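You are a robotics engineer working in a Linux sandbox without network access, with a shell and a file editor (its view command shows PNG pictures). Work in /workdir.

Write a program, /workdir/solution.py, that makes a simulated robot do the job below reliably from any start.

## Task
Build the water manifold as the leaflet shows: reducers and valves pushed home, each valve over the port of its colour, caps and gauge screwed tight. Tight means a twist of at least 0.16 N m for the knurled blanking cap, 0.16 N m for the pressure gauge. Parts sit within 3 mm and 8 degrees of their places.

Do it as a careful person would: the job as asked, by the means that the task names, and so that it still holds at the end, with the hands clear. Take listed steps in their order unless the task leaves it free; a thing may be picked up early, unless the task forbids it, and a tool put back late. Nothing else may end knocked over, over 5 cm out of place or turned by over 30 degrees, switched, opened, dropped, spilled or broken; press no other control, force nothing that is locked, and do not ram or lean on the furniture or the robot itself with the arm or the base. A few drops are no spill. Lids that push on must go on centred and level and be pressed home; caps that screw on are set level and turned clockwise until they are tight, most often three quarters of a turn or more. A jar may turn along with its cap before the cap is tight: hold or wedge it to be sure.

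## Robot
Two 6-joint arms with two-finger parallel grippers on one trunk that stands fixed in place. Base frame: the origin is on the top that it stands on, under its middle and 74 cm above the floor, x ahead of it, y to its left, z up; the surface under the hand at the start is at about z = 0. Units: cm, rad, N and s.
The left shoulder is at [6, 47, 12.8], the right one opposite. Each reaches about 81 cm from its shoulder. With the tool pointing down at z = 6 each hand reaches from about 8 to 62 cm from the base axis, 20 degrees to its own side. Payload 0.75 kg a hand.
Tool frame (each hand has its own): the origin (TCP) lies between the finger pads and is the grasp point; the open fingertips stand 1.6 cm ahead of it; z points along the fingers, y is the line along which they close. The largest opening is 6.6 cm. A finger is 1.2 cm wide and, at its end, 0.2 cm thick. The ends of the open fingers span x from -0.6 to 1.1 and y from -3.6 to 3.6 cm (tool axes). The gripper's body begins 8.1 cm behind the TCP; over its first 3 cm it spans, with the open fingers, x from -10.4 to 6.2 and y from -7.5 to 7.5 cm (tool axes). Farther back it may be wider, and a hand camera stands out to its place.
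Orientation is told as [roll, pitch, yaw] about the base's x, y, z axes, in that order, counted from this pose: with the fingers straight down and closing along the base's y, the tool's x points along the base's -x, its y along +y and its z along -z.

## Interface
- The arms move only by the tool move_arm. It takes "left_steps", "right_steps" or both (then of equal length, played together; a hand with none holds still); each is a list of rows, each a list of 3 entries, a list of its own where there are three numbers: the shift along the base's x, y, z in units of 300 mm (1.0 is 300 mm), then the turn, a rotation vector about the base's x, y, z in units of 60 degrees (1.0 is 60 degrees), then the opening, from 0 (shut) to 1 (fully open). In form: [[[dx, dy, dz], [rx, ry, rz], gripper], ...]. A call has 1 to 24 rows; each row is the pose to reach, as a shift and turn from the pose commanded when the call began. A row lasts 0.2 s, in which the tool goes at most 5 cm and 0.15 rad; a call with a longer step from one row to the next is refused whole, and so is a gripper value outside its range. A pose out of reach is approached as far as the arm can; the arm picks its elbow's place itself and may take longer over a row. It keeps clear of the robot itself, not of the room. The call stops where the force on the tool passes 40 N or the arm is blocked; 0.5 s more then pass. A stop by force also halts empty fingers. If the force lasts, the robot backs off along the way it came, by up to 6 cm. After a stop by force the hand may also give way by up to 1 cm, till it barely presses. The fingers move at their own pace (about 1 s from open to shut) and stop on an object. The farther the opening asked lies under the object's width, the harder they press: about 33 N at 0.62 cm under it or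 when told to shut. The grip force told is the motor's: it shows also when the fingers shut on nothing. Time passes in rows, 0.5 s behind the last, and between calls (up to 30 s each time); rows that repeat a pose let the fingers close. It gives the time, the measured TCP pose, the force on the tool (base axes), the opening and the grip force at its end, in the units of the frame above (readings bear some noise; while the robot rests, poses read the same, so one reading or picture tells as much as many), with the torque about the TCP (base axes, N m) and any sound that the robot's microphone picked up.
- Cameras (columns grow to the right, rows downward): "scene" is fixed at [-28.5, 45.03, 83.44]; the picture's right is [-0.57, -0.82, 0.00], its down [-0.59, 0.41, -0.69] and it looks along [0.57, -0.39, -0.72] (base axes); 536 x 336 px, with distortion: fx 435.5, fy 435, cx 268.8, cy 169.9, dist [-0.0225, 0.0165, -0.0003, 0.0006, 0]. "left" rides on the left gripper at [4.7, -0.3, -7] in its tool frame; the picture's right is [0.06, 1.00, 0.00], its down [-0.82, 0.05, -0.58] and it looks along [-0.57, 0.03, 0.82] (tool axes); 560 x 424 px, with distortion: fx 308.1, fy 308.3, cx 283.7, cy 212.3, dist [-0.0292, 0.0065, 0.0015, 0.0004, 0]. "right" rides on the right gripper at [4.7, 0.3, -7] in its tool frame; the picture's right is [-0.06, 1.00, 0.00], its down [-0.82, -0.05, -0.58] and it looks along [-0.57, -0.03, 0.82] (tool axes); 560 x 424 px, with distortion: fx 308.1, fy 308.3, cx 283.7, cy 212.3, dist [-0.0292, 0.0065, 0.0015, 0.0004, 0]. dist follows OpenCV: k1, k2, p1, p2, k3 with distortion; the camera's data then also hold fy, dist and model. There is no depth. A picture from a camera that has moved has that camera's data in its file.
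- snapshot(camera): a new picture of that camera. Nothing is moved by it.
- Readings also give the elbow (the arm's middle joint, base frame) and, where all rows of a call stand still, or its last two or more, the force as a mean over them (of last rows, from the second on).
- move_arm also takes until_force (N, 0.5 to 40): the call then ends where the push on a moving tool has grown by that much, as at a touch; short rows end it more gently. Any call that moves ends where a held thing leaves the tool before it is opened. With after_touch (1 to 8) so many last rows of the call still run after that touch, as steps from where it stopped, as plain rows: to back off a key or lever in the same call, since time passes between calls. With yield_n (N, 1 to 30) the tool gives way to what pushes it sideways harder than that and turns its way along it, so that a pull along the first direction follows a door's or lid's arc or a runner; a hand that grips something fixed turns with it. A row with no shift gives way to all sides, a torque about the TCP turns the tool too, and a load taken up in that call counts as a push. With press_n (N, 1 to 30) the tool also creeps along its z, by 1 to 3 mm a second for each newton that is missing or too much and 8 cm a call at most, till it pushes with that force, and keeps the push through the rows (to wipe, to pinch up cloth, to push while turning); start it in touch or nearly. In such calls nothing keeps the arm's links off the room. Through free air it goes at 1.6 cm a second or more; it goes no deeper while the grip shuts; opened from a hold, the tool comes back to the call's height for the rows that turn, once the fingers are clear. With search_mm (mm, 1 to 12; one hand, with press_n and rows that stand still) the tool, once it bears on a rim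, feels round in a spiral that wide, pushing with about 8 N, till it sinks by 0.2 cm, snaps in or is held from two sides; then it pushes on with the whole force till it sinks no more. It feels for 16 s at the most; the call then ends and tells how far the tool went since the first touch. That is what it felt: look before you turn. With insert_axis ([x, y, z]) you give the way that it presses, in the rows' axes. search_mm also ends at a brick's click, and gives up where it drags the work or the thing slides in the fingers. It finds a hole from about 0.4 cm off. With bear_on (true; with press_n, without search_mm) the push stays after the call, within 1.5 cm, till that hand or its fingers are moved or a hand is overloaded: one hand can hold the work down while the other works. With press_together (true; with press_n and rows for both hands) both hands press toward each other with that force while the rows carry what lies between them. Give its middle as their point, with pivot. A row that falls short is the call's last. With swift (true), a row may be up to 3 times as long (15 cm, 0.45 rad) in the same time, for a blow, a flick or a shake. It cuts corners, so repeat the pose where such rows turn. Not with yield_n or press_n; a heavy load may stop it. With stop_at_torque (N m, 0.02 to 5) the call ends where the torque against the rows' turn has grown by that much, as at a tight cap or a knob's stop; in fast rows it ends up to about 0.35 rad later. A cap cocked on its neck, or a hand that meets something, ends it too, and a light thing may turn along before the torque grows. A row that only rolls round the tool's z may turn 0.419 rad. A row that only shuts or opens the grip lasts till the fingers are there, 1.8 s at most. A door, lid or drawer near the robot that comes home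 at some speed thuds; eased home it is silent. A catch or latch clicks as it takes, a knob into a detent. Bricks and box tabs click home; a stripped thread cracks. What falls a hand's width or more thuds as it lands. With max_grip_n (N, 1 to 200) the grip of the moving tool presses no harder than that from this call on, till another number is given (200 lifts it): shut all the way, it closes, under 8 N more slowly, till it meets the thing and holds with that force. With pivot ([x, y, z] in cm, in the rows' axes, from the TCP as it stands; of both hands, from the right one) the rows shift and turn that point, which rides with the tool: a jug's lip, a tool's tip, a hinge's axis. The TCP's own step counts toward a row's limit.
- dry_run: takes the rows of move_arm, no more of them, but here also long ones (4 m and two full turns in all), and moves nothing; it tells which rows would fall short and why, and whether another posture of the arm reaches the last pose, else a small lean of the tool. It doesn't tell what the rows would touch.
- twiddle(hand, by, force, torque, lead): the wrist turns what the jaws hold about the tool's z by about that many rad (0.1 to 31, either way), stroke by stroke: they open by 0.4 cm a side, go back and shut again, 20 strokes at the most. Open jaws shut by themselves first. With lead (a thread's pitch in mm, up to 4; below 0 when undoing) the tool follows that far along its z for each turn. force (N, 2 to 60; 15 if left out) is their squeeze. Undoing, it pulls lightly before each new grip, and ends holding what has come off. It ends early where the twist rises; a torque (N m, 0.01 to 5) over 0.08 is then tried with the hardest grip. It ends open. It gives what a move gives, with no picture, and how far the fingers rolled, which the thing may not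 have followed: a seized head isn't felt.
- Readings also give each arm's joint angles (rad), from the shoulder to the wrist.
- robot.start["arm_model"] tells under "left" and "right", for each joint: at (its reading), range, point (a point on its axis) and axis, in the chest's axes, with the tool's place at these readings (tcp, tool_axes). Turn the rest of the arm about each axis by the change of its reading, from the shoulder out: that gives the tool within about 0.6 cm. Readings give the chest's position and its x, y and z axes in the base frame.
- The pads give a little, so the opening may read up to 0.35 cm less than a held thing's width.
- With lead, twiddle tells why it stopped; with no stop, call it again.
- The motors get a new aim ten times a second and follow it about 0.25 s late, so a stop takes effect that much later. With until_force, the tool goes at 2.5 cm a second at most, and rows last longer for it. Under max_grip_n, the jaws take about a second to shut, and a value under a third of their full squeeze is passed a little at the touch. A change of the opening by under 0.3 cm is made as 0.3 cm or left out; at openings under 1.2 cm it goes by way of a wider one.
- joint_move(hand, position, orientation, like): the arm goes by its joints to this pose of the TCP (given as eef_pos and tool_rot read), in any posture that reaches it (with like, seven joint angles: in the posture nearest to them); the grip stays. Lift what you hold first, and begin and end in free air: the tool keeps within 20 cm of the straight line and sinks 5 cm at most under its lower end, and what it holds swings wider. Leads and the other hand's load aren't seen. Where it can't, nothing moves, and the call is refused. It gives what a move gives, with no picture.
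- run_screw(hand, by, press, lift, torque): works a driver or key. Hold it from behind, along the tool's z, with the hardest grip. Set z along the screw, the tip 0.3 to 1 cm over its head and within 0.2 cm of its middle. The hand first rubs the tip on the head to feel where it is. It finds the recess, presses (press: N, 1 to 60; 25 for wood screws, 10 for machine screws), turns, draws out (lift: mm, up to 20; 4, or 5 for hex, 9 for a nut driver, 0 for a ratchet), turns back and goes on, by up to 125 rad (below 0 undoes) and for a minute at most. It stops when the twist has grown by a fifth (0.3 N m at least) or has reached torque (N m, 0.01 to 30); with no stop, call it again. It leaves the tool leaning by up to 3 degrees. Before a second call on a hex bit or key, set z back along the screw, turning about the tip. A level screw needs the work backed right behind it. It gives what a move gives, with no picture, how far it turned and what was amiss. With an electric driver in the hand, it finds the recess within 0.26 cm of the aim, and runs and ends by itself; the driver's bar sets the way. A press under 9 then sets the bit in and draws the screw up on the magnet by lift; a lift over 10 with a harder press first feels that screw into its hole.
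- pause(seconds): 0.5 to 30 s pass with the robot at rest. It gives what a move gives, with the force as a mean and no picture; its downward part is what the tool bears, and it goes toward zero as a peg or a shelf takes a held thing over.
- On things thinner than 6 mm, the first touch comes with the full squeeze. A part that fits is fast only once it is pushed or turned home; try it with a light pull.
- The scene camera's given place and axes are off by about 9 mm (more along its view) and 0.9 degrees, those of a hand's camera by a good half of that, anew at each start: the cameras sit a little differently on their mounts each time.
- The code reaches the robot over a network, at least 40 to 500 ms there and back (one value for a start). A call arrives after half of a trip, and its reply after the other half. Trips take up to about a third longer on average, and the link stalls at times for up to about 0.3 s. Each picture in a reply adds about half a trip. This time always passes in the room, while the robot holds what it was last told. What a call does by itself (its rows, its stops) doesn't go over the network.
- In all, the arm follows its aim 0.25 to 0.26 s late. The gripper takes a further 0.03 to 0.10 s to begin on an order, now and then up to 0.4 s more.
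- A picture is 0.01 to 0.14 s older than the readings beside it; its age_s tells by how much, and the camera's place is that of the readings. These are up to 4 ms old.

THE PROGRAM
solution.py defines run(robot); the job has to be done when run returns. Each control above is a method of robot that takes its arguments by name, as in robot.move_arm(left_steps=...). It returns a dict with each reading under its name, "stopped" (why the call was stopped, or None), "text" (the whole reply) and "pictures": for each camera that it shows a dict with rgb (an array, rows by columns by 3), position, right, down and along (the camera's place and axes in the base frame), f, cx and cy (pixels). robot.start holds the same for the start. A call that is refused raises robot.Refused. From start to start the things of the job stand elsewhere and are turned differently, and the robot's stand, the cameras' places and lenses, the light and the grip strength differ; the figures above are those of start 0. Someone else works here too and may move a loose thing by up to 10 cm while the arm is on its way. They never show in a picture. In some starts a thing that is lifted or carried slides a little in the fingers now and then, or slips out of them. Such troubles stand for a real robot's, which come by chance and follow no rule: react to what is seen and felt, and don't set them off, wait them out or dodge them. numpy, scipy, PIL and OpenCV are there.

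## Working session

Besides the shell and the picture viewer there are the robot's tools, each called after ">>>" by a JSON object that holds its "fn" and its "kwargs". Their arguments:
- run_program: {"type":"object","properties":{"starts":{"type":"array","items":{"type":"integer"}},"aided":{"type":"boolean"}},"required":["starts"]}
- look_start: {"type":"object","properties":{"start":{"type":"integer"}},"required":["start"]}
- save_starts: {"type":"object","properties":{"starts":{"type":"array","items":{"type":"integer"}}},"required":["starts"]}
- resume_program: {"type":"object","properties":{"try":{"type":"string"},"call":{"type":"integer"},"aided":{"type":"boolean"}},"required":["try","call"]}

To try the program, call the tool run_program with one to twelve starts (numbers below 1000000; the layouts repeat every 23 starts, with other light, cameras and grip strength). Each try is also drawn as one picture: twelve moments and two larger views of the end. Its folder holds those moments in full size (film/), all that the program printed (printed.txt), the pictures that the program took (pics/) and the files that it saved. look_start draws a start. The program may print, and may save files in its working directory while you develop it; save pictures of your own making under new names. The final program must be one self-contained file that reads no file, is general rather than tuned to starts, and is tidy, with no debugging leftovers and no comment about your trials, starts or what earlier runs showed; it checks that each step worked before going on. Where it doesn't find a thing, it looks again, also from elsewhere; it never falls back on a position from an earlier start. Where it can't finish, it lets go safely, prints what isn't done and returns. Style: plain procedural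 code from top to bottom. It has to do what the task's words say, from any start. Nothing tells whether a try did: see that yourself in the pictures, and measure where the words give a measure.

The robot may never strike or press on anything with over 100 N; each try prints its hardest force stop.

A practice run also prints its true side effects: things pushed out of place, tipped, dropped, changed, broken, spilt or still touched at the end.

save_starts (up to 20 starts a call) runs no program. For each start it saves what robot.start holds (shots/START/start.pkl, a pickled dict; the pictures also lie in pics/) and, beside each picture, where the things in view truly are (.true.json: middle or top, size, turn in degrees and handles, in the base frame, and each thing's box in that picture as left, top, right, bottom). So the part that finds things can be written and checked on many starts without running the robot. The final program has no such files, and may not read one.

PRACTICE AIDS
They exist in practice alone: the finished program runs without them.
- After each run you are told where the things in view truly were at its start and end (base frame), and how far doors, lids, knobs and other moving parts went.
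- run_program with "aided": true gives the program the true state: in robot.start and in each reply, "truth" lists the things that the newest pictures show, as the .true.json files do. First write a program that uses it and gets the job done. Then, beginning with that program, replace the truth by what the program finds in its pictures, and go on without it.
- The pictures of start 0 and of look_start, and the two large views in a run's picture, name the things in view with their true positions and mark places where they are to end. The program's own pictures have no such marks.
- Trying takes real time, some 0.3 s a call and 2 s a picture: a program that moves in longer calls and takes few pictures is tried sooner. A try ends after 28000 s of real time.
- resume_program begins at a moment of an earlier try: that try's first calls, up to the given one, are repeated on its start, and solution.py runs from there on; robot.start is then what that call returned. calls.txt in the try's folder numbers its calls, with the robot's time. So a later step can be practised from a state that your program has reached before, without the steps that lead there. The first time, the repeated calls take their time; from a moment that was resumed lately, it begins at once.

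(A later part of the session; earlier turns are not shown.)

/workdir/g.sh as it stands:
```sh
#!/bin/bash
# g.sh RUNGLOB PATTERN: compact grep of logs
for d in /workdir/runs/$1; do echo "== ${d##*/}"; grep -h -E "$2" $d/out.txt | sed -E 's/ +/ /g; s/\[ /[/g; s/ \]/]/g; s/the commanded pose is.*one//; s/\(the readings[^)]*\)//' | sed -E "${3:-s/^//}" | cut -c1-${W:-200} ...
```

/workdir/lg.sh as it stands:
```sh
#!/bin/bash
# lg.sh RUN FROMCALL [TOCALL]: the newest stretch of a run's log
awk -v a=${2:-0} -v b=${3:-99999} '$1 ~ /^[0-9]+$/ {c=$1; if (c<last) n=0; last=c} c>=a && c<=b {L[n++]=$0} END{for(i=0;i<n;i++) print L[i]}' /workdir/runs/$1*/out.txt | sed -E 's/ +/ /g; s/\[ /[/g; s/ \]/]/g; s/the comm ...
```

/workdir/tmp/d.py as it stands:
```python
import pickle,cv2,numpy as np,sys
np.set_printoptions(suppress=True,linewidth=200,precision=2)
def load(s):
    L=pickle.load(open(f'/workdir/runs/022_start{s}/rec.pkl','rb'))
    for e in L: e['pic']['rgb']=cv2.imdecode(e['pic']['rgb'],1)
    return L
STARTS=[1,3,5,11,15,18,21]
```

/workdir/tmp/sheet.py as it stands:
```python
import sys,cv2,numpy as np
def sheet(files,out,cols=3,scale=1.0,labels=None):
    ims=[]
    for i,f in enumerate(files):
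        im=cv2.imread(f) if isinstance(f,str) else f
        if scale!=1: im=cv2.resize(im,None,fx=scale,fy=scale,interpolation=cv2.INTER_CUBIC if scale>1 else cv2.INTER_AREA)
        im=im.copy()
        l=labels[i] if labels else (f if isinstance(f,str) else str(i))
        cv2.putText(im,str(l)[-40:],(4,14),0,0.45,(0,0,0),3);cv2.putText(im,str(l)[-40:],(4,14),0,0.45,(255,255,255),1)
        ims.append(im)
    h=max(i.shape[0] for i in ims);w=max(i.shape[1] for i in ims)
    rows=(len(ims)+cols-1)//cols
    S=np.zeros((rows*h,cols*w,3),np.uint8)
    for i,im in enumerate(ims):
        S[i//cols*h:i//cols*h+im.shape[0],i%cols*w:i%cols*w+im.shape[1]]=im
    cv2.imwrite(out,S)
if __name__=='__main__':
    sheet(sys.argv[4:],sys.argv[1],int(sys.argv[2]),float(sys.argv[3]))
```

```bash
cd /workdir && cat src/60*; cat tmp/dev.py tmp/x.py tmp/e.py
```

```text
# ---------------------------------------------------------------- keeping clear

SEATED = dict(gauge=6.6, reducer=8.7, valve=13.2, cap=15.6)  # height of each part's middle when it is home
STEPS = [("gauge", "stud")] + [(name or colour, colour) for name in ("reducer", None, "cap") for colour in COLOURS]


@functools.lru_cache(maxsize=None)
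def hand_balls(opening):
    """Balls that cover a gripper, in its tool frame; they are the more generous the farther from the fingertips."""
    balls = []
    for back in (0.15, 0.45, 0.85, 1.4, 2.1, 3.0, 4.2, 5.7, 7.5):
        radius = min(0.125 + 0.25 * back, 1.5)
        xs = np.linspace(-0.3 - 0.17 * back + 0.7 * radius, 0.85 + 0.24 * back - 0.7 * radius, 4 if back < 1 else 2)
        balls += [[x, side * (opening / 2 + radius), 1.6 - back, radius + 0.05 * back] for side in (1, -1) for x in xs]
    balls += [[x, y, -9.2, 2.0] for x in (-1.5, 1.5) for y in np.linspace(-6, 6, 6)]
    balls += [[4.7, 0, -8, 2.0], [-4.5, 0, -11, 2.6], [-8.3, 1, -10.5, 3.0], [-8.3, -1, -10.5, 3.0]]
    return np.array(balls + [[0, 0, z, 4.0] for z in (-12.5, -15, -17.5, -20)])


def arm_balls(hand, q, opening, held=None, whole=False):
    elbow, wrist, pos, rot, _ = links(hand, q)
    local = hand_balls(round(opening, 1))
    if held:
        local = np.r_[local, spine(held)]
    arm = np.r_[np.linspace(wrist, elbow, 8), np.linspace(elbow, shoulder(hand), 8 * whole)]
    return np.r_[np.c_[local[:, :3] @ rot.T + pos, local[:, 3]], np.c_[arm, np.full(len(arm), 3.6)]]


def present_balls(job, hand, q, whole=False):
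    held = job[hand]["holds"]
    return arm_balls(hand, q, job["reply"][hand + "_grip_width"] if held else job[hand]["opening"], held, whole)


def seated_part(job, name, station):
    """A part where it is to end; a valve's lever points to the labels."""
    pos = on_manifold(job["manifold"], [0, STATIONS[station], SEATED[kind_of(name)]])
    return dict(name=name, station=station, pose=(pos, turn_z(job["manifold"][2] + np.pi)))


def surroundings(job, without=None, more=()):
    """The boxes and balls on the bench, leaving out one loose part or counting in parts yet to be mounted."""
    boxes = list(job["scenery"])
    if job["manifold"] is not None:
        for y, half in ((0, [5, 20, 1.2]), (0, [1.9, 18.8, 4.8]), (0, [2.7, 12, 3]), (3.5, [1.7, 12.2, 7.4]), (-14, [0.8, 0.8, 6.3])):
            boxes.append(box(on_manifold(job["manifold"], [0, y, 0]), half, turn_z(job["manifold"][2])))
    parts = [part for part in job["parts"] + job["mounted"] + list(more) if part is not without]
    return boxes, np.concatenate([spine(part) for part in parts] + [[[0, 0, -99, 0]]])


def with_arm(world, balls):
    return world[0], np.r_[world[1], balls]


def clearance(world, balls):
    return min(box_gap(world[0], balls), gap_between(balls, world[1]))


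def travel(job, hand, pose):
    """Move the tool to a pose along a way that keeps clear of all that is known."""
    start, goal = joints(job, hand), joints_for(hand, *pose)
    if goal is None:
        raise RuntimeError(f"the {hand} arm doesn't reach {np.round(pose[0])}")
    other = OTHER[hand]
    world = with_arm(surroundings(job), present_balls(job, other, joints(job, other), whole=True))
    ends = [(forward(hand, q)[0], clearance(world, present_balls(job, hand, q)) - 0.4) for q in (start, goal)]

    def clear(q):
        pos = forward(hand, q)[0]
        margin = min([2.2] + [gap + 0.12 * np.linalg.norm(pos - end) for end, gap in ends])
        return clearance(world, present_balls(job, hand, q)) > margin

    lift, draws = -SHOULDER, np.random.default_rng(0)
    ways = [[]] + [way for up in (0.12, 0.24, 0.4) for way in (
        [(start + goal) / 2 + up * lift], [start + up * lift], [goal + up * lift], [start + up * lift, goal + up * lift])]
    for scatter in np.linspace(0.3, 1.5, 150):
        ways.append([end + 0.25 * lift + scatter * draws.normal(0, [0.2, 0.15, 0.2, 0.2, 0.2, 0.1]) for end in (start, goal)])
    for way in ways:
        stops = [start] + [np.clip(q, JOINT_LOW, JOINT_HIGH) for q in way] + [goal]
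        if all(clear(q) for a, b in zip(stops, stops[1:]) for q in steps_between(hand, a, b, 2.0)):
            return follow(job, hand, stops[1:])
    raise RuntimeError(f"the {hand} arm has no clear way to {np.round(pose[0])}")


def park(job, hand):
    home = np.array([22.0, 38.0 * SIDE[hand], 27.0])
    if np.linalg.norm(tool_pose(job, hand)[0] - home) > 4:
        travel(job, hand, (home, TOOL_DOWN))


# ======== development wrappers (not part of the program)
import time, pickle, traceback, inspect as _insp, os
np.set_printoptions(suppress=True,linewidth=220,precision=2)
T0=time.time(); OUT=open('out.txt','a'); DEPTH=[0]; JOB=[None]; CALLS=[0]; TRUTH=[[]]; PICS=[0]
def log(*a):
    j=JOB[0]; print('%4d %6.1f'%(CALLS[0],j['reply']['clock'] if j else 0),'  '*DEPTH[0]+' '.join(str(x) for x in a),file=OUT,flush=True)
def brief(x):
    if isinstance(x,dict):
        if 'robot' in x: return ''
        if 'rgb' in x: return 'view'
        if 'name' in x and 'pose' in x: return x['name']+str(np.round(x['pose'][0],1))
        if 'clock' in x: return 'STOP:'+x['stopped'][:90] if x['stopped'] else 'ok'
        return '{}'
    if isinstance(x,np.ndarray): return str(np.round(x,2)) if x.size<7 else ''
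    if isinstance(x,(tuple,list)): return '('+','.join(brief(v) for v in x[:4])+')'
    if isinstance(x,(float,np.floating)): return '%.3f'%x
    return str(x)[:20] if not callable(x) else ''
def state(hand):
    j=JOB[0]; r=j['reply']; p,R=tool_pose(j,hand)
    return 'tcp %s z %s q5 %.2f F %s tw %.2f w %.2f %s'%(p,R[:2,2].round(3),joints(j,hand)[5],np.round(r[hand+'_contact_force']).astype(int),twist(j,hand),r[hand+'_grip_width'],r.get('heard') or '')
def wrap(name,enter=False,st=False):
    f=globals()[name]
    def g(*a,**k):
        head=name+' '+' '.join(filter(None,[brief(x) for x in a]+['%s=%s'%(n,brief(v)) for n,v in k.items()]))
        c0=CALLS[0]
        if enter: log('>',head); DEPTH[0]+=1
        try: r=f(*a,**k)
        except Exception as e:
            log('!!',name,repr(e)[:200]); raise
        finally:
            if enter: DEPTH[0]-=1
        if not enter: log(head,'->',brief(r),'[%d]'%(CALLS[0]-c0),state(a[1]) if st else '')
        elif r is not None: log('<',name,brief(r))
        return r
    globals()[name]=g
class Spy:
    def __init__(s,robot): s.r=robot; s.start=robot.start; s.Refused=robot.Refused
    def __getattr__(s,n):
        f=getattr(s.r,n)
        def g(**k):
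            r=f(**k); CALLS[0]+=1
            if n=='snapshot': PICS[0]+=1; TRUTH[0]=r.get('truth',[])
            if r.get('stopped') or r.get('heard'): log('   reply:',r.get('stopped'),r.get('heard'))
            return r
        return g
_look=look; VIEWS=[]
def look(job,hand):
    v=_look(job,hand); os.makedirs('views',exist_ok=True); tag='%04d'%CALLS[0]; v['tag']=tag
    keep={k:x for k,x in v.items() if k not in('rgb','masks','fingers')}; keep['rgb']=cv2.imencode('.png',np.clip(v['rgb'][:,:,::-1],0,255).astype(np.uint8))[1]; keep['truth']=TRUTH[0]; keep['fits']=[]
    v['keep']=keep; pickle.dump(keep,open('views/'+tag+'.pkl','wb'))
    return v
_locate=locate
def locate(view,name,pose,axes,shift,tilt,kind=None):
    r=_locate(view,name,pose,axes,shift,tilt,kind); p=r[0]; floor=-9
    if 'keep' in view:
        view['keep']['fits'].append(dict(args=(name,pose,axes,shift,tilt,kind,floor),result=r,fingers=cv2.imencode('.png',view['fingers'])[1])); pickle.dump(view['keep'],open('views/'+view['tag']+'.pkl','wb'))
    T=sorted([t for t in TRUTH[0] if label(name) in t['name']],key=lambda t:np.linalg.norm(np.array(t['centre'])-p[0]))[:1]
    c=p[0]+(.63*p[1][:,0] if name in COLOURS else 0)
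    log('locate',name,kind or '','sure %.2f'%r[1],'at',p[0],'moved',(p[0]-pose[0])@axes,np.degrees(turn_vector(p[1]@pose[1].T)@axes).round(1),'tilt %.1f yaw %.1f'%(np.degrees(np.arccos(p[1][2,2])),np.degrees(np.arctan2(p[1][1,0],p[1][0,0]))),*['| err %s tilt %s yaw %s'%(c-t['centre'],t['tilt'],t['yaw']) for t in T])
    return r
_nudge=nudge
def nudge(job,hand,goal):
    _nudge(job,hand,goal)
    if _insp.stack()[1].function!='settle': log('nudge',forward(hand,goal)[0],state(hand))
_seen=seen_mouth
def seen_mouth(job,view,station):
    r=_seen(job,view,station); log('mouth',station,r,None if r is None else r-known_mouth(job,station)); return r
def checkpoint(job):
    os.makedirs('ck',exist_ok=True); pickle.dump({k:v for k,v in job.items() if k not in('robot','reply')},open('ck/%04d.pkl'%CALLS[0],'wb'))
for n in 'first_survey search look_round clear_the_way pick put_down hand_over fetch enter set_on push_home screw_tight take_hold check_in_place tighten straighten_lever lever_error back_off let_go withdraw mount'.split(): wrap(n,True)
for n in 'settle press roll grip steady_twist push_aside'.split(): wrap(n,False,True)
for n in 'calibrate choose_grasp free_place plan_hand_over'.split(): wrap(n)
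def ckwrap(name):
    f=globals()[name]
    def g(job,*a,**k): checkpoint(job); return f(job,*a,**k)
    globals()[name]=g
for n in 'mount set_on screw_tight tighten hand_over clear_the_way back_off put_down'.split(): ckwrap(n)
_stock=take_stock
def take_stock(job,views):
    _stock(job,views); log('stock',job['manifold'],len(views),' '.join('%s(%.0f,%.0f)%.2f'%(p['name'][:3],*p['pose'][0][:2],p['score']) for p in job['parts']))
    for h in SIDE: log('  ',h,np.degrees(job[h]['offset']),job[h]['mount'][:3],np.degrees(job[h]['mount'][3:]))
_new=new_job
def new_job(robot):
    JOB[0]=_new(robot); return JOB[0]
def resumed(robot,path):
    job=JOB[0]=dict(pickle.load(open(path,'rb')),robot=Spy(robot),reply=robot.start); CALLS[0]=int(os.path.basename(path)[:4]); return job
_run=run
def run(robot):
    try: _run(Spy(robot))
    except Exception: log(traceback.format_exc()); print(traceback.format_exc()[-300:])
    log('end real %d pics %d'%(time.time()-T0,PICS[0]))
def tr(job,h,name,tag=''):
    s=job['robot'].snapshot(camera=h); p=tool_pose(job,h)[0]
    T=sorted([t for t in s.get('truth',[]) if name in t['name']],key=lambda t:np.linalg.norm(np.array(t['centre'])-p))
    log(tag,state(h),'truth',[(t['centre'],t['yaw'],t['tilt']) for t in T[:1]]); return T[0] if T else None
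def cv(job,h,col,tag=''):
    s=job['robot'].snapshot(camera=h); p=tool_pose(job,h)[0]
    c,v=[min([t for t in s.get('truth',[]) if n in t['name']],key=lambda t:np.linalg.norm(np.array(t['centre'])-p),default=None) for n in('blanking',col+' valve')]
    log(tag,state(h),*(['cap',c['centre'],'valve',v['centre'],v['yaw'],'tilt',v['tilt'],'rel',(c['yaw']-v['yaw']+180)%360-180] if c and v else []))
_tighten=tighten
def tighten(job,h,part):
    show=(lambda t: cv(job,h,part['station'],t)) if part['name']=='cap' else (lambda t: tr(job,h,'gauge',t))
    show('REL before'); r=_tighten(job,h,part); show('REL after'); return r
```

```bash
cd /workdir && cat tmp/e2.py tmp/vw.py tmp/zoom.py tmp/zt.py; ./g.sh '036*' '^.{12} ?end real'; ls runs | tail -12
```

```text
def torques(job,hand):
    elbow,wrist,_,_,axes=links(hand,joints(job,hand)); force,moment=job['reply'][hand+'_contact_force'],job['reply'][hand+'_moment']
    levers=(wrist-[shoulder(hand),shoulder(hand),elbow])/100
    return np.r_[np.cross(axes[:3],levers)@force,axes[3:]@moment]
def topview(job,h,top,w):
    rot=wound_back(h,top,w)@turn_y(np.radians(15)); set_opening(job,h,6.6)
    travel(job,h,within_reach(h,(top+15*UP-rot@job[h]['seat'][:3],rot),top)); return look(job,h)
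def run(robot):
    job=resumed(robot,'/workdir/runs/033_start11/ck/0302.pkl'); h='right'; R=[]
    try:
        job['done']=[]; job[h]['holds']=None
        part=dict(seated_part(job,'cap','green'),hand=h); part['pose'][0][:2]=[22.7,1.27]; job['mounted'].append(part)
        aim=motor_aim(job,h); base=aim.copy(); off=job[h]['offset']+SAG
        def go(new):
            nonlocal aim
            p0,r0=forward(h,aim-off); P=[forward(h,q-off) for q in (aim+.5*(new-aim),new,new,new,new,new)]
            send(job,h,[row(job,h,p-p0,turn_vector(r@r0.T)) for p,r in P]); aim=new
            R.append((aim-base,joints(job,h),torques(job,h),job['reply'][h+'_contact_force'],job['reply'][h+'_moment'],job['reply']['stopped']))
        go(base)
        for v in ([4,0,0,0,0,0],[0,0,0,5,0,0],[0,0,0,0,4,0],[0,2.4,1.2,0,0,0],[0,1.5,-1.5,0,0,0]):
            for k in ((.5,1,0,-.5,-1,0) if v[2]<=0 else (.5,1,1.5,.7,0)): go(base+k*np.radians(v))
        pickle.dump(R,open('stiff.pkl','wb'))
        top=part['pose'][0]+.8*UP
        for k in range(5):
            withdraw(job,h,4.8,4); topview(job,h,top,-1.3)
            if k in(0,3): topview(job,h,top,1.3)
            take_hold(job,h,part,1.0); roll(job,h,(.3,.9,1.5,1.5,1.9)[k],.2)
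        withdraw(job,h,4.8,4); topview(job,h,top,-1.3)
    except Exception: log(traceback.format_exc())
from off import *
def getview(run,tag):
    k=pickle.load(open(glob.glob(f'/workdir/runs/{run}/views/{int(tag):04d}.pkl')[0],'rb')); v=dict(k); v['rgb']=cv2.imdecode(k['rgb'],1)[:,:,::-1].astype(np.float32)+.5; v['masks']=colour_masks(v['rgb']); mask_fingers(v); return v
def getjob(run,call):
    f=[f for f in sorted(glob.glob(f'/workdir/runs/{run}/ck/*.pkl')) if int(f[-8:-4])<=int(call)][-1]; return pickle.load(open(f,'rb'))
def drawfits(v,k=2,job=None,mask=False):
    im=cv2.resize(img(v),None,fx=k,fy=k,interpolation=cv2.INTER_CUBIC)
    for f in v['fits']:
        name=f['args'][0]; kind=f['args'][5] or kind_of(name); P,T,vis=part_outline(kind,*f['result'][0],v); dots(im,project(v,P[vis]),k=k,r=14)
    if job: P,T,vis=manifold_outline(job['manifold'],v); dots(im,project(v,P[vis]),(255,255,0),k=k,r=14)
    if mask: cv2.drawContours(im,cv2.findContours(cv2.resize(v['fingers'],None,fx=k,fy=k),cv2.RETR_LIST,cv2.CHAIN_APPROX_NONE)[0],-1,(0,255,0),1)
    return im
if __name__=='__main__':
    ims=[];L=[]
    for a in sys.argv[2:]:
        run,tags=a.split(':')
        for t in tags.split(','): v=getview(run,t); ims.append(drawfits(v,2,getjob(run,t),True)); L.append(run[4:]+':'+t)
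    n=int(sys.argv[1]); sheet(ims,'a.png',n,1400/1120/n,L)
from vw import *
def zoom(run,t,i=0,half=100,k=3.5):
    v=getview(run,t); f=v['fits'][i]; im=drawfits(dict(v,fits=[f]),k); c=(project(v,f['result'][0][0])*k); return cv2.getRectSubPix(im,(int(2*half*k),int(2*half*k)),(float(c[0]),float(c[1])))
if __name__=='__main__':
    ims=[];L=[]
    for a in sys.argv[3:]:
        run,tags=a.split(':')
        for t in tags.split(','):
            t,i=(t.split('.')+['0'])[:2]; half=int(sys.argv[2]); ims.append(zoom(run,t,int(i),half,1400/int(sys.argv[1])/2/half)); L.append(run[9:]+':'+t)
    sheet(ims,'a.png',int(sys.argv[1]),1,L)
import pickle,glob,sys
for d in sorted(glob.glob('/workdir/runs/'+sys.argv[1])):
    H={}
    for f in sorted(glob.glob(d+'/views/*.pkl')):
        k=pickle.load(open(f,'rb'))
        for t in k['truth']:
            if 'valve' in t['name'] and 12.5<t['centre'][2]<14.6 and t['tilt']<20:
                h=H.setdefault(t['name'][:3],[]); z=t['centre'][2]
                if not h or h[-1][1]!=z: h.append((int(f[-8:-4]),z,t['tilt']))
    print(d[-10:]); 
    for n,h in H.items(): print('  ',n,' '.join('%d:%.1f/%d'%x for x in h))
== 036_start0
1779 3448.9 end real 10643 pics 248
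== 036_start1
1334 1999.2 end real 5152 pics 231
== 036_start2
1937 3350.4 end real 10334 pics 251
== 036_start3
1636 2870.7 end real 9243 pics 183
== 036_start4
1445 2707.2 end real 8214 pics 233
== 036_start5
1577 2702.8 end real 8669 pics 196
== 036_start6
1711 3289.2 end real 10642 pics 207
== 036_start7
1218 2494.0 end real 8170 pics 151
034_start11
035_start11
036_start0
036_start1
036_start2
036_start3
036_start4
036_start5
036_start6
036_start7
037_start1
038_start11
```

```bash
cd /workdir && W=230 ./lg.sh 038 302 | grep -v -E 'settle|locate' | head -70
```

```text
 332 723.5 > withdraw right 4.800 4
 342 740.9 > take_hold right cap[22.7 1.3 15.6] 1.000
 350 751.8 grip right 3.200 -> True [1] tcp [22.58 1.18 16.66] z [0. 0.01] q5 -1.00 F [1 1 -2] tw 0.03 w 3.12 
 351 752.9 roll right 0.300 0.200 -> ok [1] tcp [22.57 1.23 16.71] z [0.01 0.01] q5 -0.72 F [5 14 0] tw 0.21 w 3.12 
 351 752.9 > withdraw right 4.800 4
 357 762.8 > take_hold right cap[22.7 1.3 15.6] 1.000
 366 778.7 grip right 3.200 -> True [1] tcp [22.73 1.2 16.93] z [0.01 0.01] q5 -1.00 F [4 12 3] tw -0.04 w 3.12 
 367 780.4 roll right 0.900 0.200 -> ok [1] tcp [22.58 1.18 16.93] z [0.01 0.01] q5 -0.13 F [4 12 3] tw 0.20 w 3.12 
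 367 780.4 > withdraw right 4.800 4
 373 789.6 > take_hold right cap[22.7 1.3 15.6] 1.000
 383 806.4 grip right 3.200 -> True [1] tcp [22.7 1.22 16.92] z [0. 0.01] q5 -1.00 F [4 8 0] tw 0.04 w 3.12 
 384 808.7 roll right 1.500 0.200 -> ok [1] tcp [22.46 1.19 16.99] z [0.01 0.] q5 0.48 F [-2 -8 -6] tw 0.22 w 3.12 
 384 808.7 > withdraw right 4.800 4
 394 824.6 > take_hold right cap[22.7 1.3 15.6] 1.000
 400 833.0 grip right 3.200 -> True [1] tcp [22.69 1.21 17.14] z [0. 0.] q5 -1.00 F [2 6 0] tw -0.01 w 3.12 
 401 835.4 roll right 1.500 0.200 -> ok [1] tcp [22.41 1.23 17.61] z [0.01 -0.01] q5 0.48 F [1 1 -3] tw 0.15 w 3.12 
 401 835.4 > withdraw right 4.800 4
 407 843.4 > take_hold right cap[22.7 1.3 15.6] 1.000
 418 861.2 grip right 3.200 -> True [1] tcp [22.77 1.31 16.63] z [-0. -0.01] q5 -1.00 F [3 8 6] tw -0.05 w 3.12 
 419 864.0 roll right 1.900 0.200 -> ok [1] tcp [22.44 1.34 16.62] z [0.01 -0.02] q5 0.89 F [-5 -16 0] tw 0.17 w 3.12 
 419 864.0 > withdraw right 4.800 4
```

```bash
cd /workdir && python -c "
import pickle,numpy as np
np.set_printoptions(suppress=True,precision=2,linewidth=200)
R=pickle.load(open('runs/038_start11/stiff.pkl','rb'))
q0=R[0][1]; t0=R[0][2]
for a,q,t,F,M,s in R: print(np.degrees(a),np.degrees(q-q0),t,np.round(F),np.round(M,2),s and s[:20])
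"; cat tmp/off.py; head -c 1500 runs/036_start7/calls.txt
```

```text
[0. 0. 0. 0. 0. 0.] [0. 0. 0. 0. 0. 0.] [ 0.18  0.92  0.16 -0.01  0.04  0.02] [ 1.  3. -0.] [-0.04  0.   -0.02] None
[2. 0. 0. 0. 0. 0.] [ 0.17  0.06  0.   -0.52  0.    0.11] [-1.94 -0.12 -0.19 -0.   -0.02 -0.01] [ 4. -0.  1.] [ 0.02 -0.01  0.01] None
[4. 0. 0. 0. 0. 0.] [ 0.57  0.06  0.   -1.2  -0.11  0.29] [-3.76  1.98  0.12 -0.16  0.07  0.05] [10.  6.  0.] [-0.12 -0.13 -0.05] None
[0. 0. 0. 0. 0. 0.] [ 0.11 -0.34  0.57 -0.34 -0.52  0.  ] [ 0.76  0.41 -2.2  -0.1   0.28  0.01] [ 5. 20.  9.] [-0.3   0.   -0.01] None
[-2.  0.  0.  0.  0.  0.] [-0.29 -0.4   0.69  0.46 -0.52 -0.29] [ 2.22  1.01 -0.25  0.    0.18 -0.03] [-2.  8.  1.] [-0.17  0.06  0.03] None
[-4.  0.  0.  0.  0.  0.] [-0.63 -0.4   0.8   0.97 -0.63 -0.29] [ 4.18  0.47 -0.09  0.02  0.11  0.  ] [-7.  6.  0.] [-0.1   0.06  0.  ] None
[0. 0. 0. 0. 0. 0.] [-0.29 -0.34  0.57  0.4  -0.52 -0.23] [ 0.21  0.58  0.05  0.28 -0.14  0.01] [0. 2. 0.] [ 0.23  0.22 -0.01] None
[0.  0.  0.  2.5 0.  0. ] [-0.8  -0.34  0.57  1.49 -0.52 -0.29] [-0.49  1.01 -0.02 -0.52  0.15 -0.04] [3. 4. 0.] [-0.32 -0.44  0.04] None
[0. 0. 0. 5. 0. 0.] [-1.6  -0.34  0.57  3.5  -0.63 -0.29] [-2.11 -0.06 -0.18 -0.69  0.08 -0.07] [ 4. -0.  1.] [-0.31 -0.63  0.07] None
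[0. 0. 0. 0. 0. 0.] [-0.11 -0.34  0.46  0.4  -0.4   0.17] [-0.14 -2.41 -0.21  0.22 -0.27  0.02] [ -3. -10.   0.] [ 0.33  0.12 -0.02] None
[ 0.   0.   0.  -2.5  0.   0. ] [ 0.69 -0.34  0.46 -1.55 -0.34  0.29] [ 1.36  1.19 -0.44  0.44  0.34  0.04] [ 0. 10.  2.] [-0.18  0.53 -0.05] None
[ 0.  0.  0. -5.  0.  0.] [ 1.49 -0.34  0.4  -3.44 -0.23  0.46] [2.34 0.21 0.66 0.59 0.08 0.08] [-6. -3. -2.] [ 0.11  0.59 -0.09] None
[0. 0. 0. 0. 0. 0.] [ 0.11 -0.34  0.4  -0.63 -0.23 -0.23] [-0.24 -2.04  0.05 -0.32 -0.33 -0.05] [ -3. -10.  -1.] [ 0.21 -0.41  0.05] None
[0. 0. 0. 0. 2. 0.] [ 0.   -0.23  0.29 -0.23  0.17 -0.23] [-0.37  1.82  1.51 -0.12 -0.51 -0.08] [-0. -4. -5.] [ 0.44 -0.28  0.08] None
[0. 0. 0. 0. 4. 0.] [-0.11 -0.23  0.   -0.23  2.01 -0.23] [ 0.04  5.46  3.02 -0.1  -0.55 -0.07] [  0.   1. -10.] [ 0.48 -0.28  0.07] None
[0. 0. 0. 0. 0. 0.] [ 0.   -0.23 -0.11 -0.23  0.86  0.11] [ 0.16 -2.88 -0.55  0.03  0.24 -0.04] [-3. -9.  1.] [-0.22  0.1   0.04] None
[ 0.  0.  0.  0. -2.  0.] [-0.11 -0.23  0.    0.    0.46 -0.11] [ 0.18 -6.12 -2.76  0.01  0.61  0.02] [-3. -6.  9.] [-0.57  0.21 -0.02] None
[ 0.  0.  0.  0. -4.  0.] [ 0.   -0.4   0.57  0.   -2.01  0.17] [ 0.26 -5.81 -2.77  0.06  0.55  0.03] [-2. -5.  9.] [-0.5   0.24 -0.03] None
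[0. 0. 0. 0. 0. 0.] [ 0.   -0.4   0.57  0.   -0.8   0.11] [-0.12  2.06  1.74 -0.   -0.43  0.05] [-1. -4. -6.] [ 0.41 -0.14 -0.05] None
[0.  1.2 0.6 0.  0.  0. ] [ 0.   -0.4   0.57 -0.11 -0.74  0.11] [ 0.24 -4.78 -3.12  0.26  0.06  0.  ] [ 0.  3. 11.] [0.03 0.27 0.  ] None
[0.  2.4 1.2 0.  0.  0. ] [ 0.   -0.4   0.57 -0.11 -0.74  0.11] [ 0.45 -8.98 -5.98  0.27 -0.15 -0.02] [ 1.  6. 20.] [0.23 0.21 0.02] None
[0.  3.6 1.8 0.  0.  0. ] [ 0.    0.06  0.86 -0.11 -0.74  0.11] [  0.46 -12.58  -7.45   0.25   0.08   0.05] [-1.  1. 25.] [ 0.01  0.26 -0.05] None
[0.   1.68 0.84 0.   0.   0.  ] [ 0.    0.17  0.69 -0.23 -0.52  0.11] [ 0.23 -4.73 -2.81  0.23  0.03  0.02] [-0.  0.  9.] [ 0.05  0.23 -0.02] None
[0. 0. 0. 0. 0. 0.] [ 0.    0.29  0.57 -0.23 -0.4   0.11] [-0.34  4.69  4.75 -0.13 -0.53  0.02] [ -5. -16. -17.] [ 0.46 -0.3  -0.02] None
[ 0.    0.75 -0.75  0.    0.    0.  ] [ 0.    0.86 -0.4  -0.23  0.4   0.11] [ 0.02  1.51  3.4  -0.07 -0.29  0.01] [ -7. -20. -13.] [ 0.25 -0.16 -0.01] None
[ 0.   1.5 -1.5  0.   0.   0. ] [ 0.    1.2  -1.03 -0.11  0.46  0.  ] [ 0.45 -1.64 -0.42 -0.15  0.5   0.03] [-2. -4.  1.] [-0.52  0.02 -0.03] None
[0. 0. 0. 0. 0. 0.] [ 0.    0.57  0.17 -0.11 -0.52  0.  ] [ 0.43  3.59 -0.81 -0.09  0.21  0.04] [ 7. 23.  4.] [-0.23 -0.01 -0.04] None
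[ 0.   -0.75  0.75  0.    0.    0.  ] [ 0.    0.17  0.69 -0.11 -0.8   0.11] [ 0.32  5.66 -0.15 -0.07  0.08  0.  ] [ 9. 27.  2.] [-0.1  -0.04  0.  ] None
[ 0.  -1.5  1.5  0.   0.   0. ] [ 0.   -0.11  1.2  -0.11 -1.03  0.11] [ 0.45  8.01  0.5  -0.07  0.04  0.05] [10. 33.  0.] [-0.06 -0.05 -0.05] None
[0. 0. 0. 0. 0. 0.] [ 0.   -0.11  1.2  -0.11 -1.03  0.  ] [ 0.23  3.32  2.53 -0.1  -0.33 -0.03] [-2. -4. -9.] [ 0.28 -0.2   0.03] None
from d import *
import glob,time
from sheet import sheet
for f in sorted(glob.glob('/workdir/src/*.py')): exec(compile(open(f).read(),f,'exec'))
class Fake:
    def snapshot(s,camera): return dict(pictures={camera:s.pic})
def newjob(): return dict({h:dict(offset=np.zeros(6),mount=np.zeros(6),gain=np.ones(3),grip=1.) for h in SIDE},robot=Fake(),mounted=[])
def views_of(job,L):
    V=[]
    for e in L:
        job['reply']=e['r']; job['robot'].pic=e['pic']; V.append((look if 'seat' in job[e['h']] else take_picture)(job,e['h']))
    return V
def img(v): return np.clip(v['rgb'][:,:,::-1],0,255).astype(np.uint8).copy()
def ready(s):
    L=load(s); job=newjob(); job.update(pickle.load(open('/workdir/tmp/cal.pkl','rb'))[s]); return L,job,views_of(job,L)
def dots(im,uv,col=(255,0,255),k=1,r=20):
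    for u in uv: cv2.circle(im,tuple(int(t) for t in ((np.clip(u,-999,2000)+.5)*k-.5)*16),r,col,-1,16,4)
    return im
def tkind(t):
    n=t['name']; return 'reducer' if 'reducer' in n else 'valve' if 'valve' in n else 'cap' if 'blanking' in n else 'gauge' if 'gauge' in n else None
def tpose(t):
    k=tkind(t); c=np.array(t['centre']); y=np.radians(t['yaw'])
    if k=='valve': return resting_pose(k,c-.63*turn_z(y)[:,0],y-np.pi/2)
    return resting_pose(k,c,y)
def target(e,v):
    p,R=v['tool']; return min([t for t in e['truth'] if tkind(t)],key=lambda t:np.linalg.norm(t['centre']-(p+9.5*R[:,2])))
def crop(v,kind,pose,k=3,half=60):
    P,T,vis=part_outline(kind,*pose,v); im=dots(cv2.resize(img(v),None,fx=k,fy=k,interpolation=cv2.INTER_CUBIC),project(v,P[vis]),k=k)
    c=(project(v,pose[0])*k).astype(int); return cv2.getRectSubPix(im,(int(2*half*k),int(2*half*k)),(float(c[0]),float(c[1])))
def tname(t): k=tkind(t); return t['name'].split()[0] if k=='valve' else k
def truths(L):
    T={}
    for e in L:
        for t in e['truth']:
            if tkind(t): T[t['name'],tuple(np.round(t['centre']))]=t
    return list(T.values())
def mapimg(m):
    C=dict(blue=(255,60,0),green=(0,200,0),red=(0,0,255),copper=(0,110,220),gold=(0,230,230),white=(255,255,255),wood=(70,90,110))
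    im=sum(np.nan_to_num(m[k])[...,None]*np.array(c) for k,c in C.items()); im[np.isnan(m['wood'])]=(90,0,90); return np.clip(im,0,255).astype(np.uint8)[::-1,::-1].copy()
def rigid(A,B):
    a,b=A[:,:2]-A[:,:2].mean(0),B[:,:2]-B[:,:2].mean(0); t=np.arctan2(np.sum(a[:,0]*b[:,1]-a[:,1]*b[:,0]),np.sum(a*b)); R=turn_z(t); return R,(B.mean(0)-R@A.mean(0))*[1,1,0]
def boxdraw(im,boxes,cell=.25):
    g=level_grid(BENCH,cell,0)
    for z,col in((.5,(255,0,255)),(15,(255,255,0))):
        P=np.c_[(g+z*UP).reshape(-1,3),np.zeros(g.size//3)]; m=np.zeros(len(P),bool)
        for c,hf,ax,r in boxes: m|=np.linalg.norm(np.maximum(abs((P[:,:3]-c)@ax)-hf,0),axis=1)<=r
        cv2.drawContours(im,cv2.findContours(m.reshape(g.shape[:2])[::-1,::-1].astype(np.uint8).copy(),cv2.RETR_LIST,cv2.CHAIN_APPROX_NONE)[0],-1,col,1)
    return im
1 1.7 s move_arm
2 4.2 s move_arm
3 5.2 s move_arm
4 7.0 s move_arm
5 7.3 s snapshot
6 10.4 s move_arm
7 10.7 s snapshot
8 13.7 s move_arm
9 14.0 s snapshot
10 17.5 s move_arm
11 17.8 s snapshot
12 20.9 s move_arm
13 21.2 s snapshot
14 25.2 s move_arm
15 25.5 s snapshot
16 28.0 s move_arm
17 28.3 s snapshot
18 34.2 s move_arm
19 36.2 s move_arm
20 37.2 s move_arm
21 39.0 s move_arm
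22 39.4 s snapshot
23 42.4 s move_arm
24 42.7 s snapshot
25 45.8 s move_arm
26 46.1 s snapshot
27 49.6 s move_arm
28 49.9 s snapshot
29 52.9 s move_arm
30 53.2 s snapshot
31 57.3 s move_arm
32 57.6 s snapshot
33 60.1 s move_arm
34 60.4 s snapshot
35 66.2 s move_arm
36 68.3 s move_arm
37 88.0 s move_arm
38 93.7 s move_arm
39 97.5 s move_arm
40 97.8 s snapshot
41 102.3 s move_arm
42 102.6 s snapshot
43 106.1 s move_arm
44 106.4 s snapshot
45 112.3 s move_arm
46 117.1 s move_arm
47 117.4 s snapshot
48 120.9 s move_arm
49 121.2 s snapshot
50 123.5 s move_arm
51 123.8 s snapshot
52 128.1 s move_arm
53 129.6 s move_arm
54 135.3 s move_arm
55 139.9 s move_arm
56 140.2 s snapshot
57 145.7 s move_arm
58 146.0 s snapshot
59 148.7 s move_arm
60 149.0 s snapshot
61 153.1 s move_arm
62 153.4 s snapshot
63 159.3 s move_arm
64 164.1 s move_arm
65 164.4 s snapshot
66 167.3 s move_arm
67 167.6 s snapshot
68 172.1 s move_arm
69 203.1 s move_arm
70 207.0 s move_arm
71 207.3 s snapshot
72 209.9 s move_arm
73 212.4 s move_arm
74 213.6 s move_arm
75 213.9 s snapshot
76 216.6 s move_arm
77 217.8 s move_arm
78 219.0 s mov
```

```bash
cd /workdir && for s in 0 1 2 3 4 5 6 7; do echo "== $s"; awk '/> screw_tight.*gauge/{f=1} /> mount reducer/{f=0} f' runs/036_start$s/out.txt | grep -E 'roll right|roll left|steady|REL|tighten' | sed -E 's/ +/ /g; s/tcp \[[^]]*\] z \[[^]]*\]//; s/ w [0-9.]+//; s/F \[[^]]*\]//; s/(right|left) //; s/stop_at_torque=0.060//; s/STOP:.*\[1\]/STOP/; s/\[1\]//; s/^ ?[0-9]+ [0-9.]+//' | tail -n 11 | cut -c1-70 | tr '\n' ';' | sed -E 's/ +/ /g'; echo; done
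```

```text
== 0
 roll 2.750 0.115 -> ok q5 -0.02 tw 0.03 ; roll 2.750 0.115 -> STOP q5 2.12 tw -0.31 ; roll 0.100 0.050 -> ok q5 2.16 tw 0.27 ; steady_twist -> 0.269 q5 2.16 tw 0.27 ; REL before q5 2.16 tw 0.27 truth [([28.0, -15.0, 6.6], -102.0, 0)]; > tighten gauge[ 27.9 -15.1 6.6]; roll -2.535 0.400 -> ok q5 -0.35 tw 0.05 ; roll 0.070 0.070 -> ok q5 -0.31 tw 0.28 ; steady_twist -> 0.322 q5 -0.31 tw 0.32 ; < tighten True; REL after q5 -0.31 tw 0.38 truth [([28.0, -15.0, 6.6], -104.0, 0)];
== 1
 roll 2.750 0.115 -> ok q5 -0.00 tw 0.08 ; roll 2.750 0.115 -> STOP q5 0.29 tw -0.35 ; roll 0.100 0.050 -> ok q5 0.32 tw 0.34 ; steady_twist -> 0.374 q5 0.32 tw 0.37 ; REL before q5 0.32 tw 0.37 truth [([28.0, -15.0, 6.6], -136.0, 0)]; > tighten gauge[ 28.1 -15.2 6.6]; roll -0.681 0.400 -> ok q5 -0.34 tw 0.01 ; roll 0.070 0.070 -> ok q5 -0.32 tw 0.28 ; steady_twist -> 0.286 q5 -0.32 tw 0.29 ; < tighten True; REL after q5 -0.32 tw 0.29 truth [([28.0, -15.0, 6.6], -138.0, 0)];
== 2
 steady_twist -> 0.110 q5 -0.01 tw 0.11 ; roll 2.750 0.115 -> STOP q5 2.19 tw -0.24 ; roll 0.100 0.050 -> ok q5 2.23 tw 0.39 ; steady_twist -> 0.406 q5 2.23 tw 0.41 ; REL before q5 2.23 tw 0.41 truth [([28.0, -15.0, 6.6], -131.0, 0)]; > tighten gauge[ 28. -15. 6.6]; roll -2.596 0.400 -> ok q5 -0.34 tw -0.01 ; roll 0.070 0.070 -> ok q5 -0.32 tw 0.29 ; steady_twist -> 0.286 q5 -0.32 tw 0.29 ; < tighten True; REL after q5 -0.32 tw 0.34 truth [([28.0, -15.0, 6.6], -133.0, 0)];
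== 3
 REL before q5 -0.70 tw 0.18 truth [([28.0, -15.0, 6.6], -98.0, 0)]; > tighten gauge[ 28.9 -14.8 6.6]; roll 0.341 0.400 -> ok q5 -0.36 tw 0.03 ; roll 0.070 0.070 -> ok q5 -0.29 tw 0.17 ; steady_twist -> 0.180 q5 -0.29 tw 0.18 ; roll 0.070 0.070 -> ok q5 -0.23 tw 0.24 ; steady_twist -> 0.258 q5 -0.22 tw 0.26 ; roll 0.070 0.070 -> ok q5 -0.17 tw 0.32 ; steady_twist -> 0.288 q5 -0.16 tw 0.29 ; < tighten True; REL after q5 -0.16 tw 0.29 truth [([28.0, -15.0, 6.6], -109.0, 0)];
== 4
 roll -5.511 0.400 -> ok q5 -2.74 tw -0.01 ; roll 2.750 0.115 -> STOP q5 -0.43 tw -0.14 ; roll 0.100 0.050 -> ok q5 -0.37 tw 0.23 ; steady_twist -> 0.194 q5 -0.37 tw 0.19 ; REL before q5 -0.37 tw 0.19 truth [([28.0, -5.0, 6.6], -152.0, 0)]; > tighten gauge[28.1 -5.1 6.6]; roll 0.007 0.400 -> ok q5 -0.35 tw 0.01 ; roll 0.070 0.070 -> ok q5 -0.31 tw 0.25 ; steady_twist -> 0.273 q5 -0.31 tw 0.27 ; < tighten True; REL after q5 -0.31 tw 0.27 truth [([28.0, -5.0, 6.6], -154.0, 0)];
== 5
 steady_twist -> 0.060 q5 -0.02 tw 0.06 ; roll 2.750 0.115 -> STOP q5 0.40 tw -0.37 ; roll 0.100 0.050 -> ok q5 0.42 tw 0.29 ; steady_twist -> 0.259 q5 0.42 tw 0.26 ; REL before q5 0.42 tw 0.26 truth [([28.0, -5.0, 6.6], -49.0, 0)]; > tighten gauge[28.3 -5.3 6.6]; roll -0.792 0.400 -> ok q5 -0.35 tw 0.01 ; roll 0.070 0.070 -> ok q5 -0.35 tw 0.58 ; steady_twist -> 0.623 q5 -0.35 tw 0.62 ; < tighten True; REL after q5 -0.35 tw 0.66 truth [([28.0, -5.0, 6.6], -49.0, 0)];
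== 6
 steady_twist -> 0.111 q5 -0.02 tw 0.11 ; roll 2.750 0.115 -> STOP q5 0.37 tw -0.28 ; roll 0.100 0.050 -> ok q5 0.39 tw 0.33 ; steady_twist -> 0.309 q5 0.39 tw 0.31 ; REL before q5 0.39 tw 0.31 truth [([28.0, -15.0, 6.6], -136.0, 0)]; > tighten gauge[ 27.7 -15.1 6.6]; roll -0.766 0.400 -> ok q5 -0.34 tw 0.00 ; roll 0.070 0.070 -> ok q5 -0.33 tw 0.35 ; steady_twist -> 0.362 q5 -0.33 tw 0.36 ; < tighten True; REL after q5 -0.33 tw 0.37 truth [([28.0, -15.0, 6.6], -138.0, 0)];
== 7
 steady_twist -> 0.078 q5 -0.12 tw 0.08 ; roll 2.750 0.115 -> STOP q5 0.21 tw -0.25 ; roll 0.100 0.050 -> ok q5 0.26 tw 0.33 ; steady_twist -> 0.327 q5 0.26 tw 0.33 ; REL before q5 0.26 tw 0.33 truth [([28.0, -15.0, 6.6], -149.0, 0)]; > tighten gauge[ 27.7 -15.2 6.6]; roll -0.623 0.400 -> ok q5 -0.35 tw 0.05 ; roll 0.070 0.070 -> ok q5 -0.32 tw 0.32 ; steady_twist -> 0.330 q5 -0.32 tw 0.33 ; < tighten True; REL after q5 -0.31 tw 0.32 truth [([28.0, -15.0, 6.6], -151.0, 0)];
```

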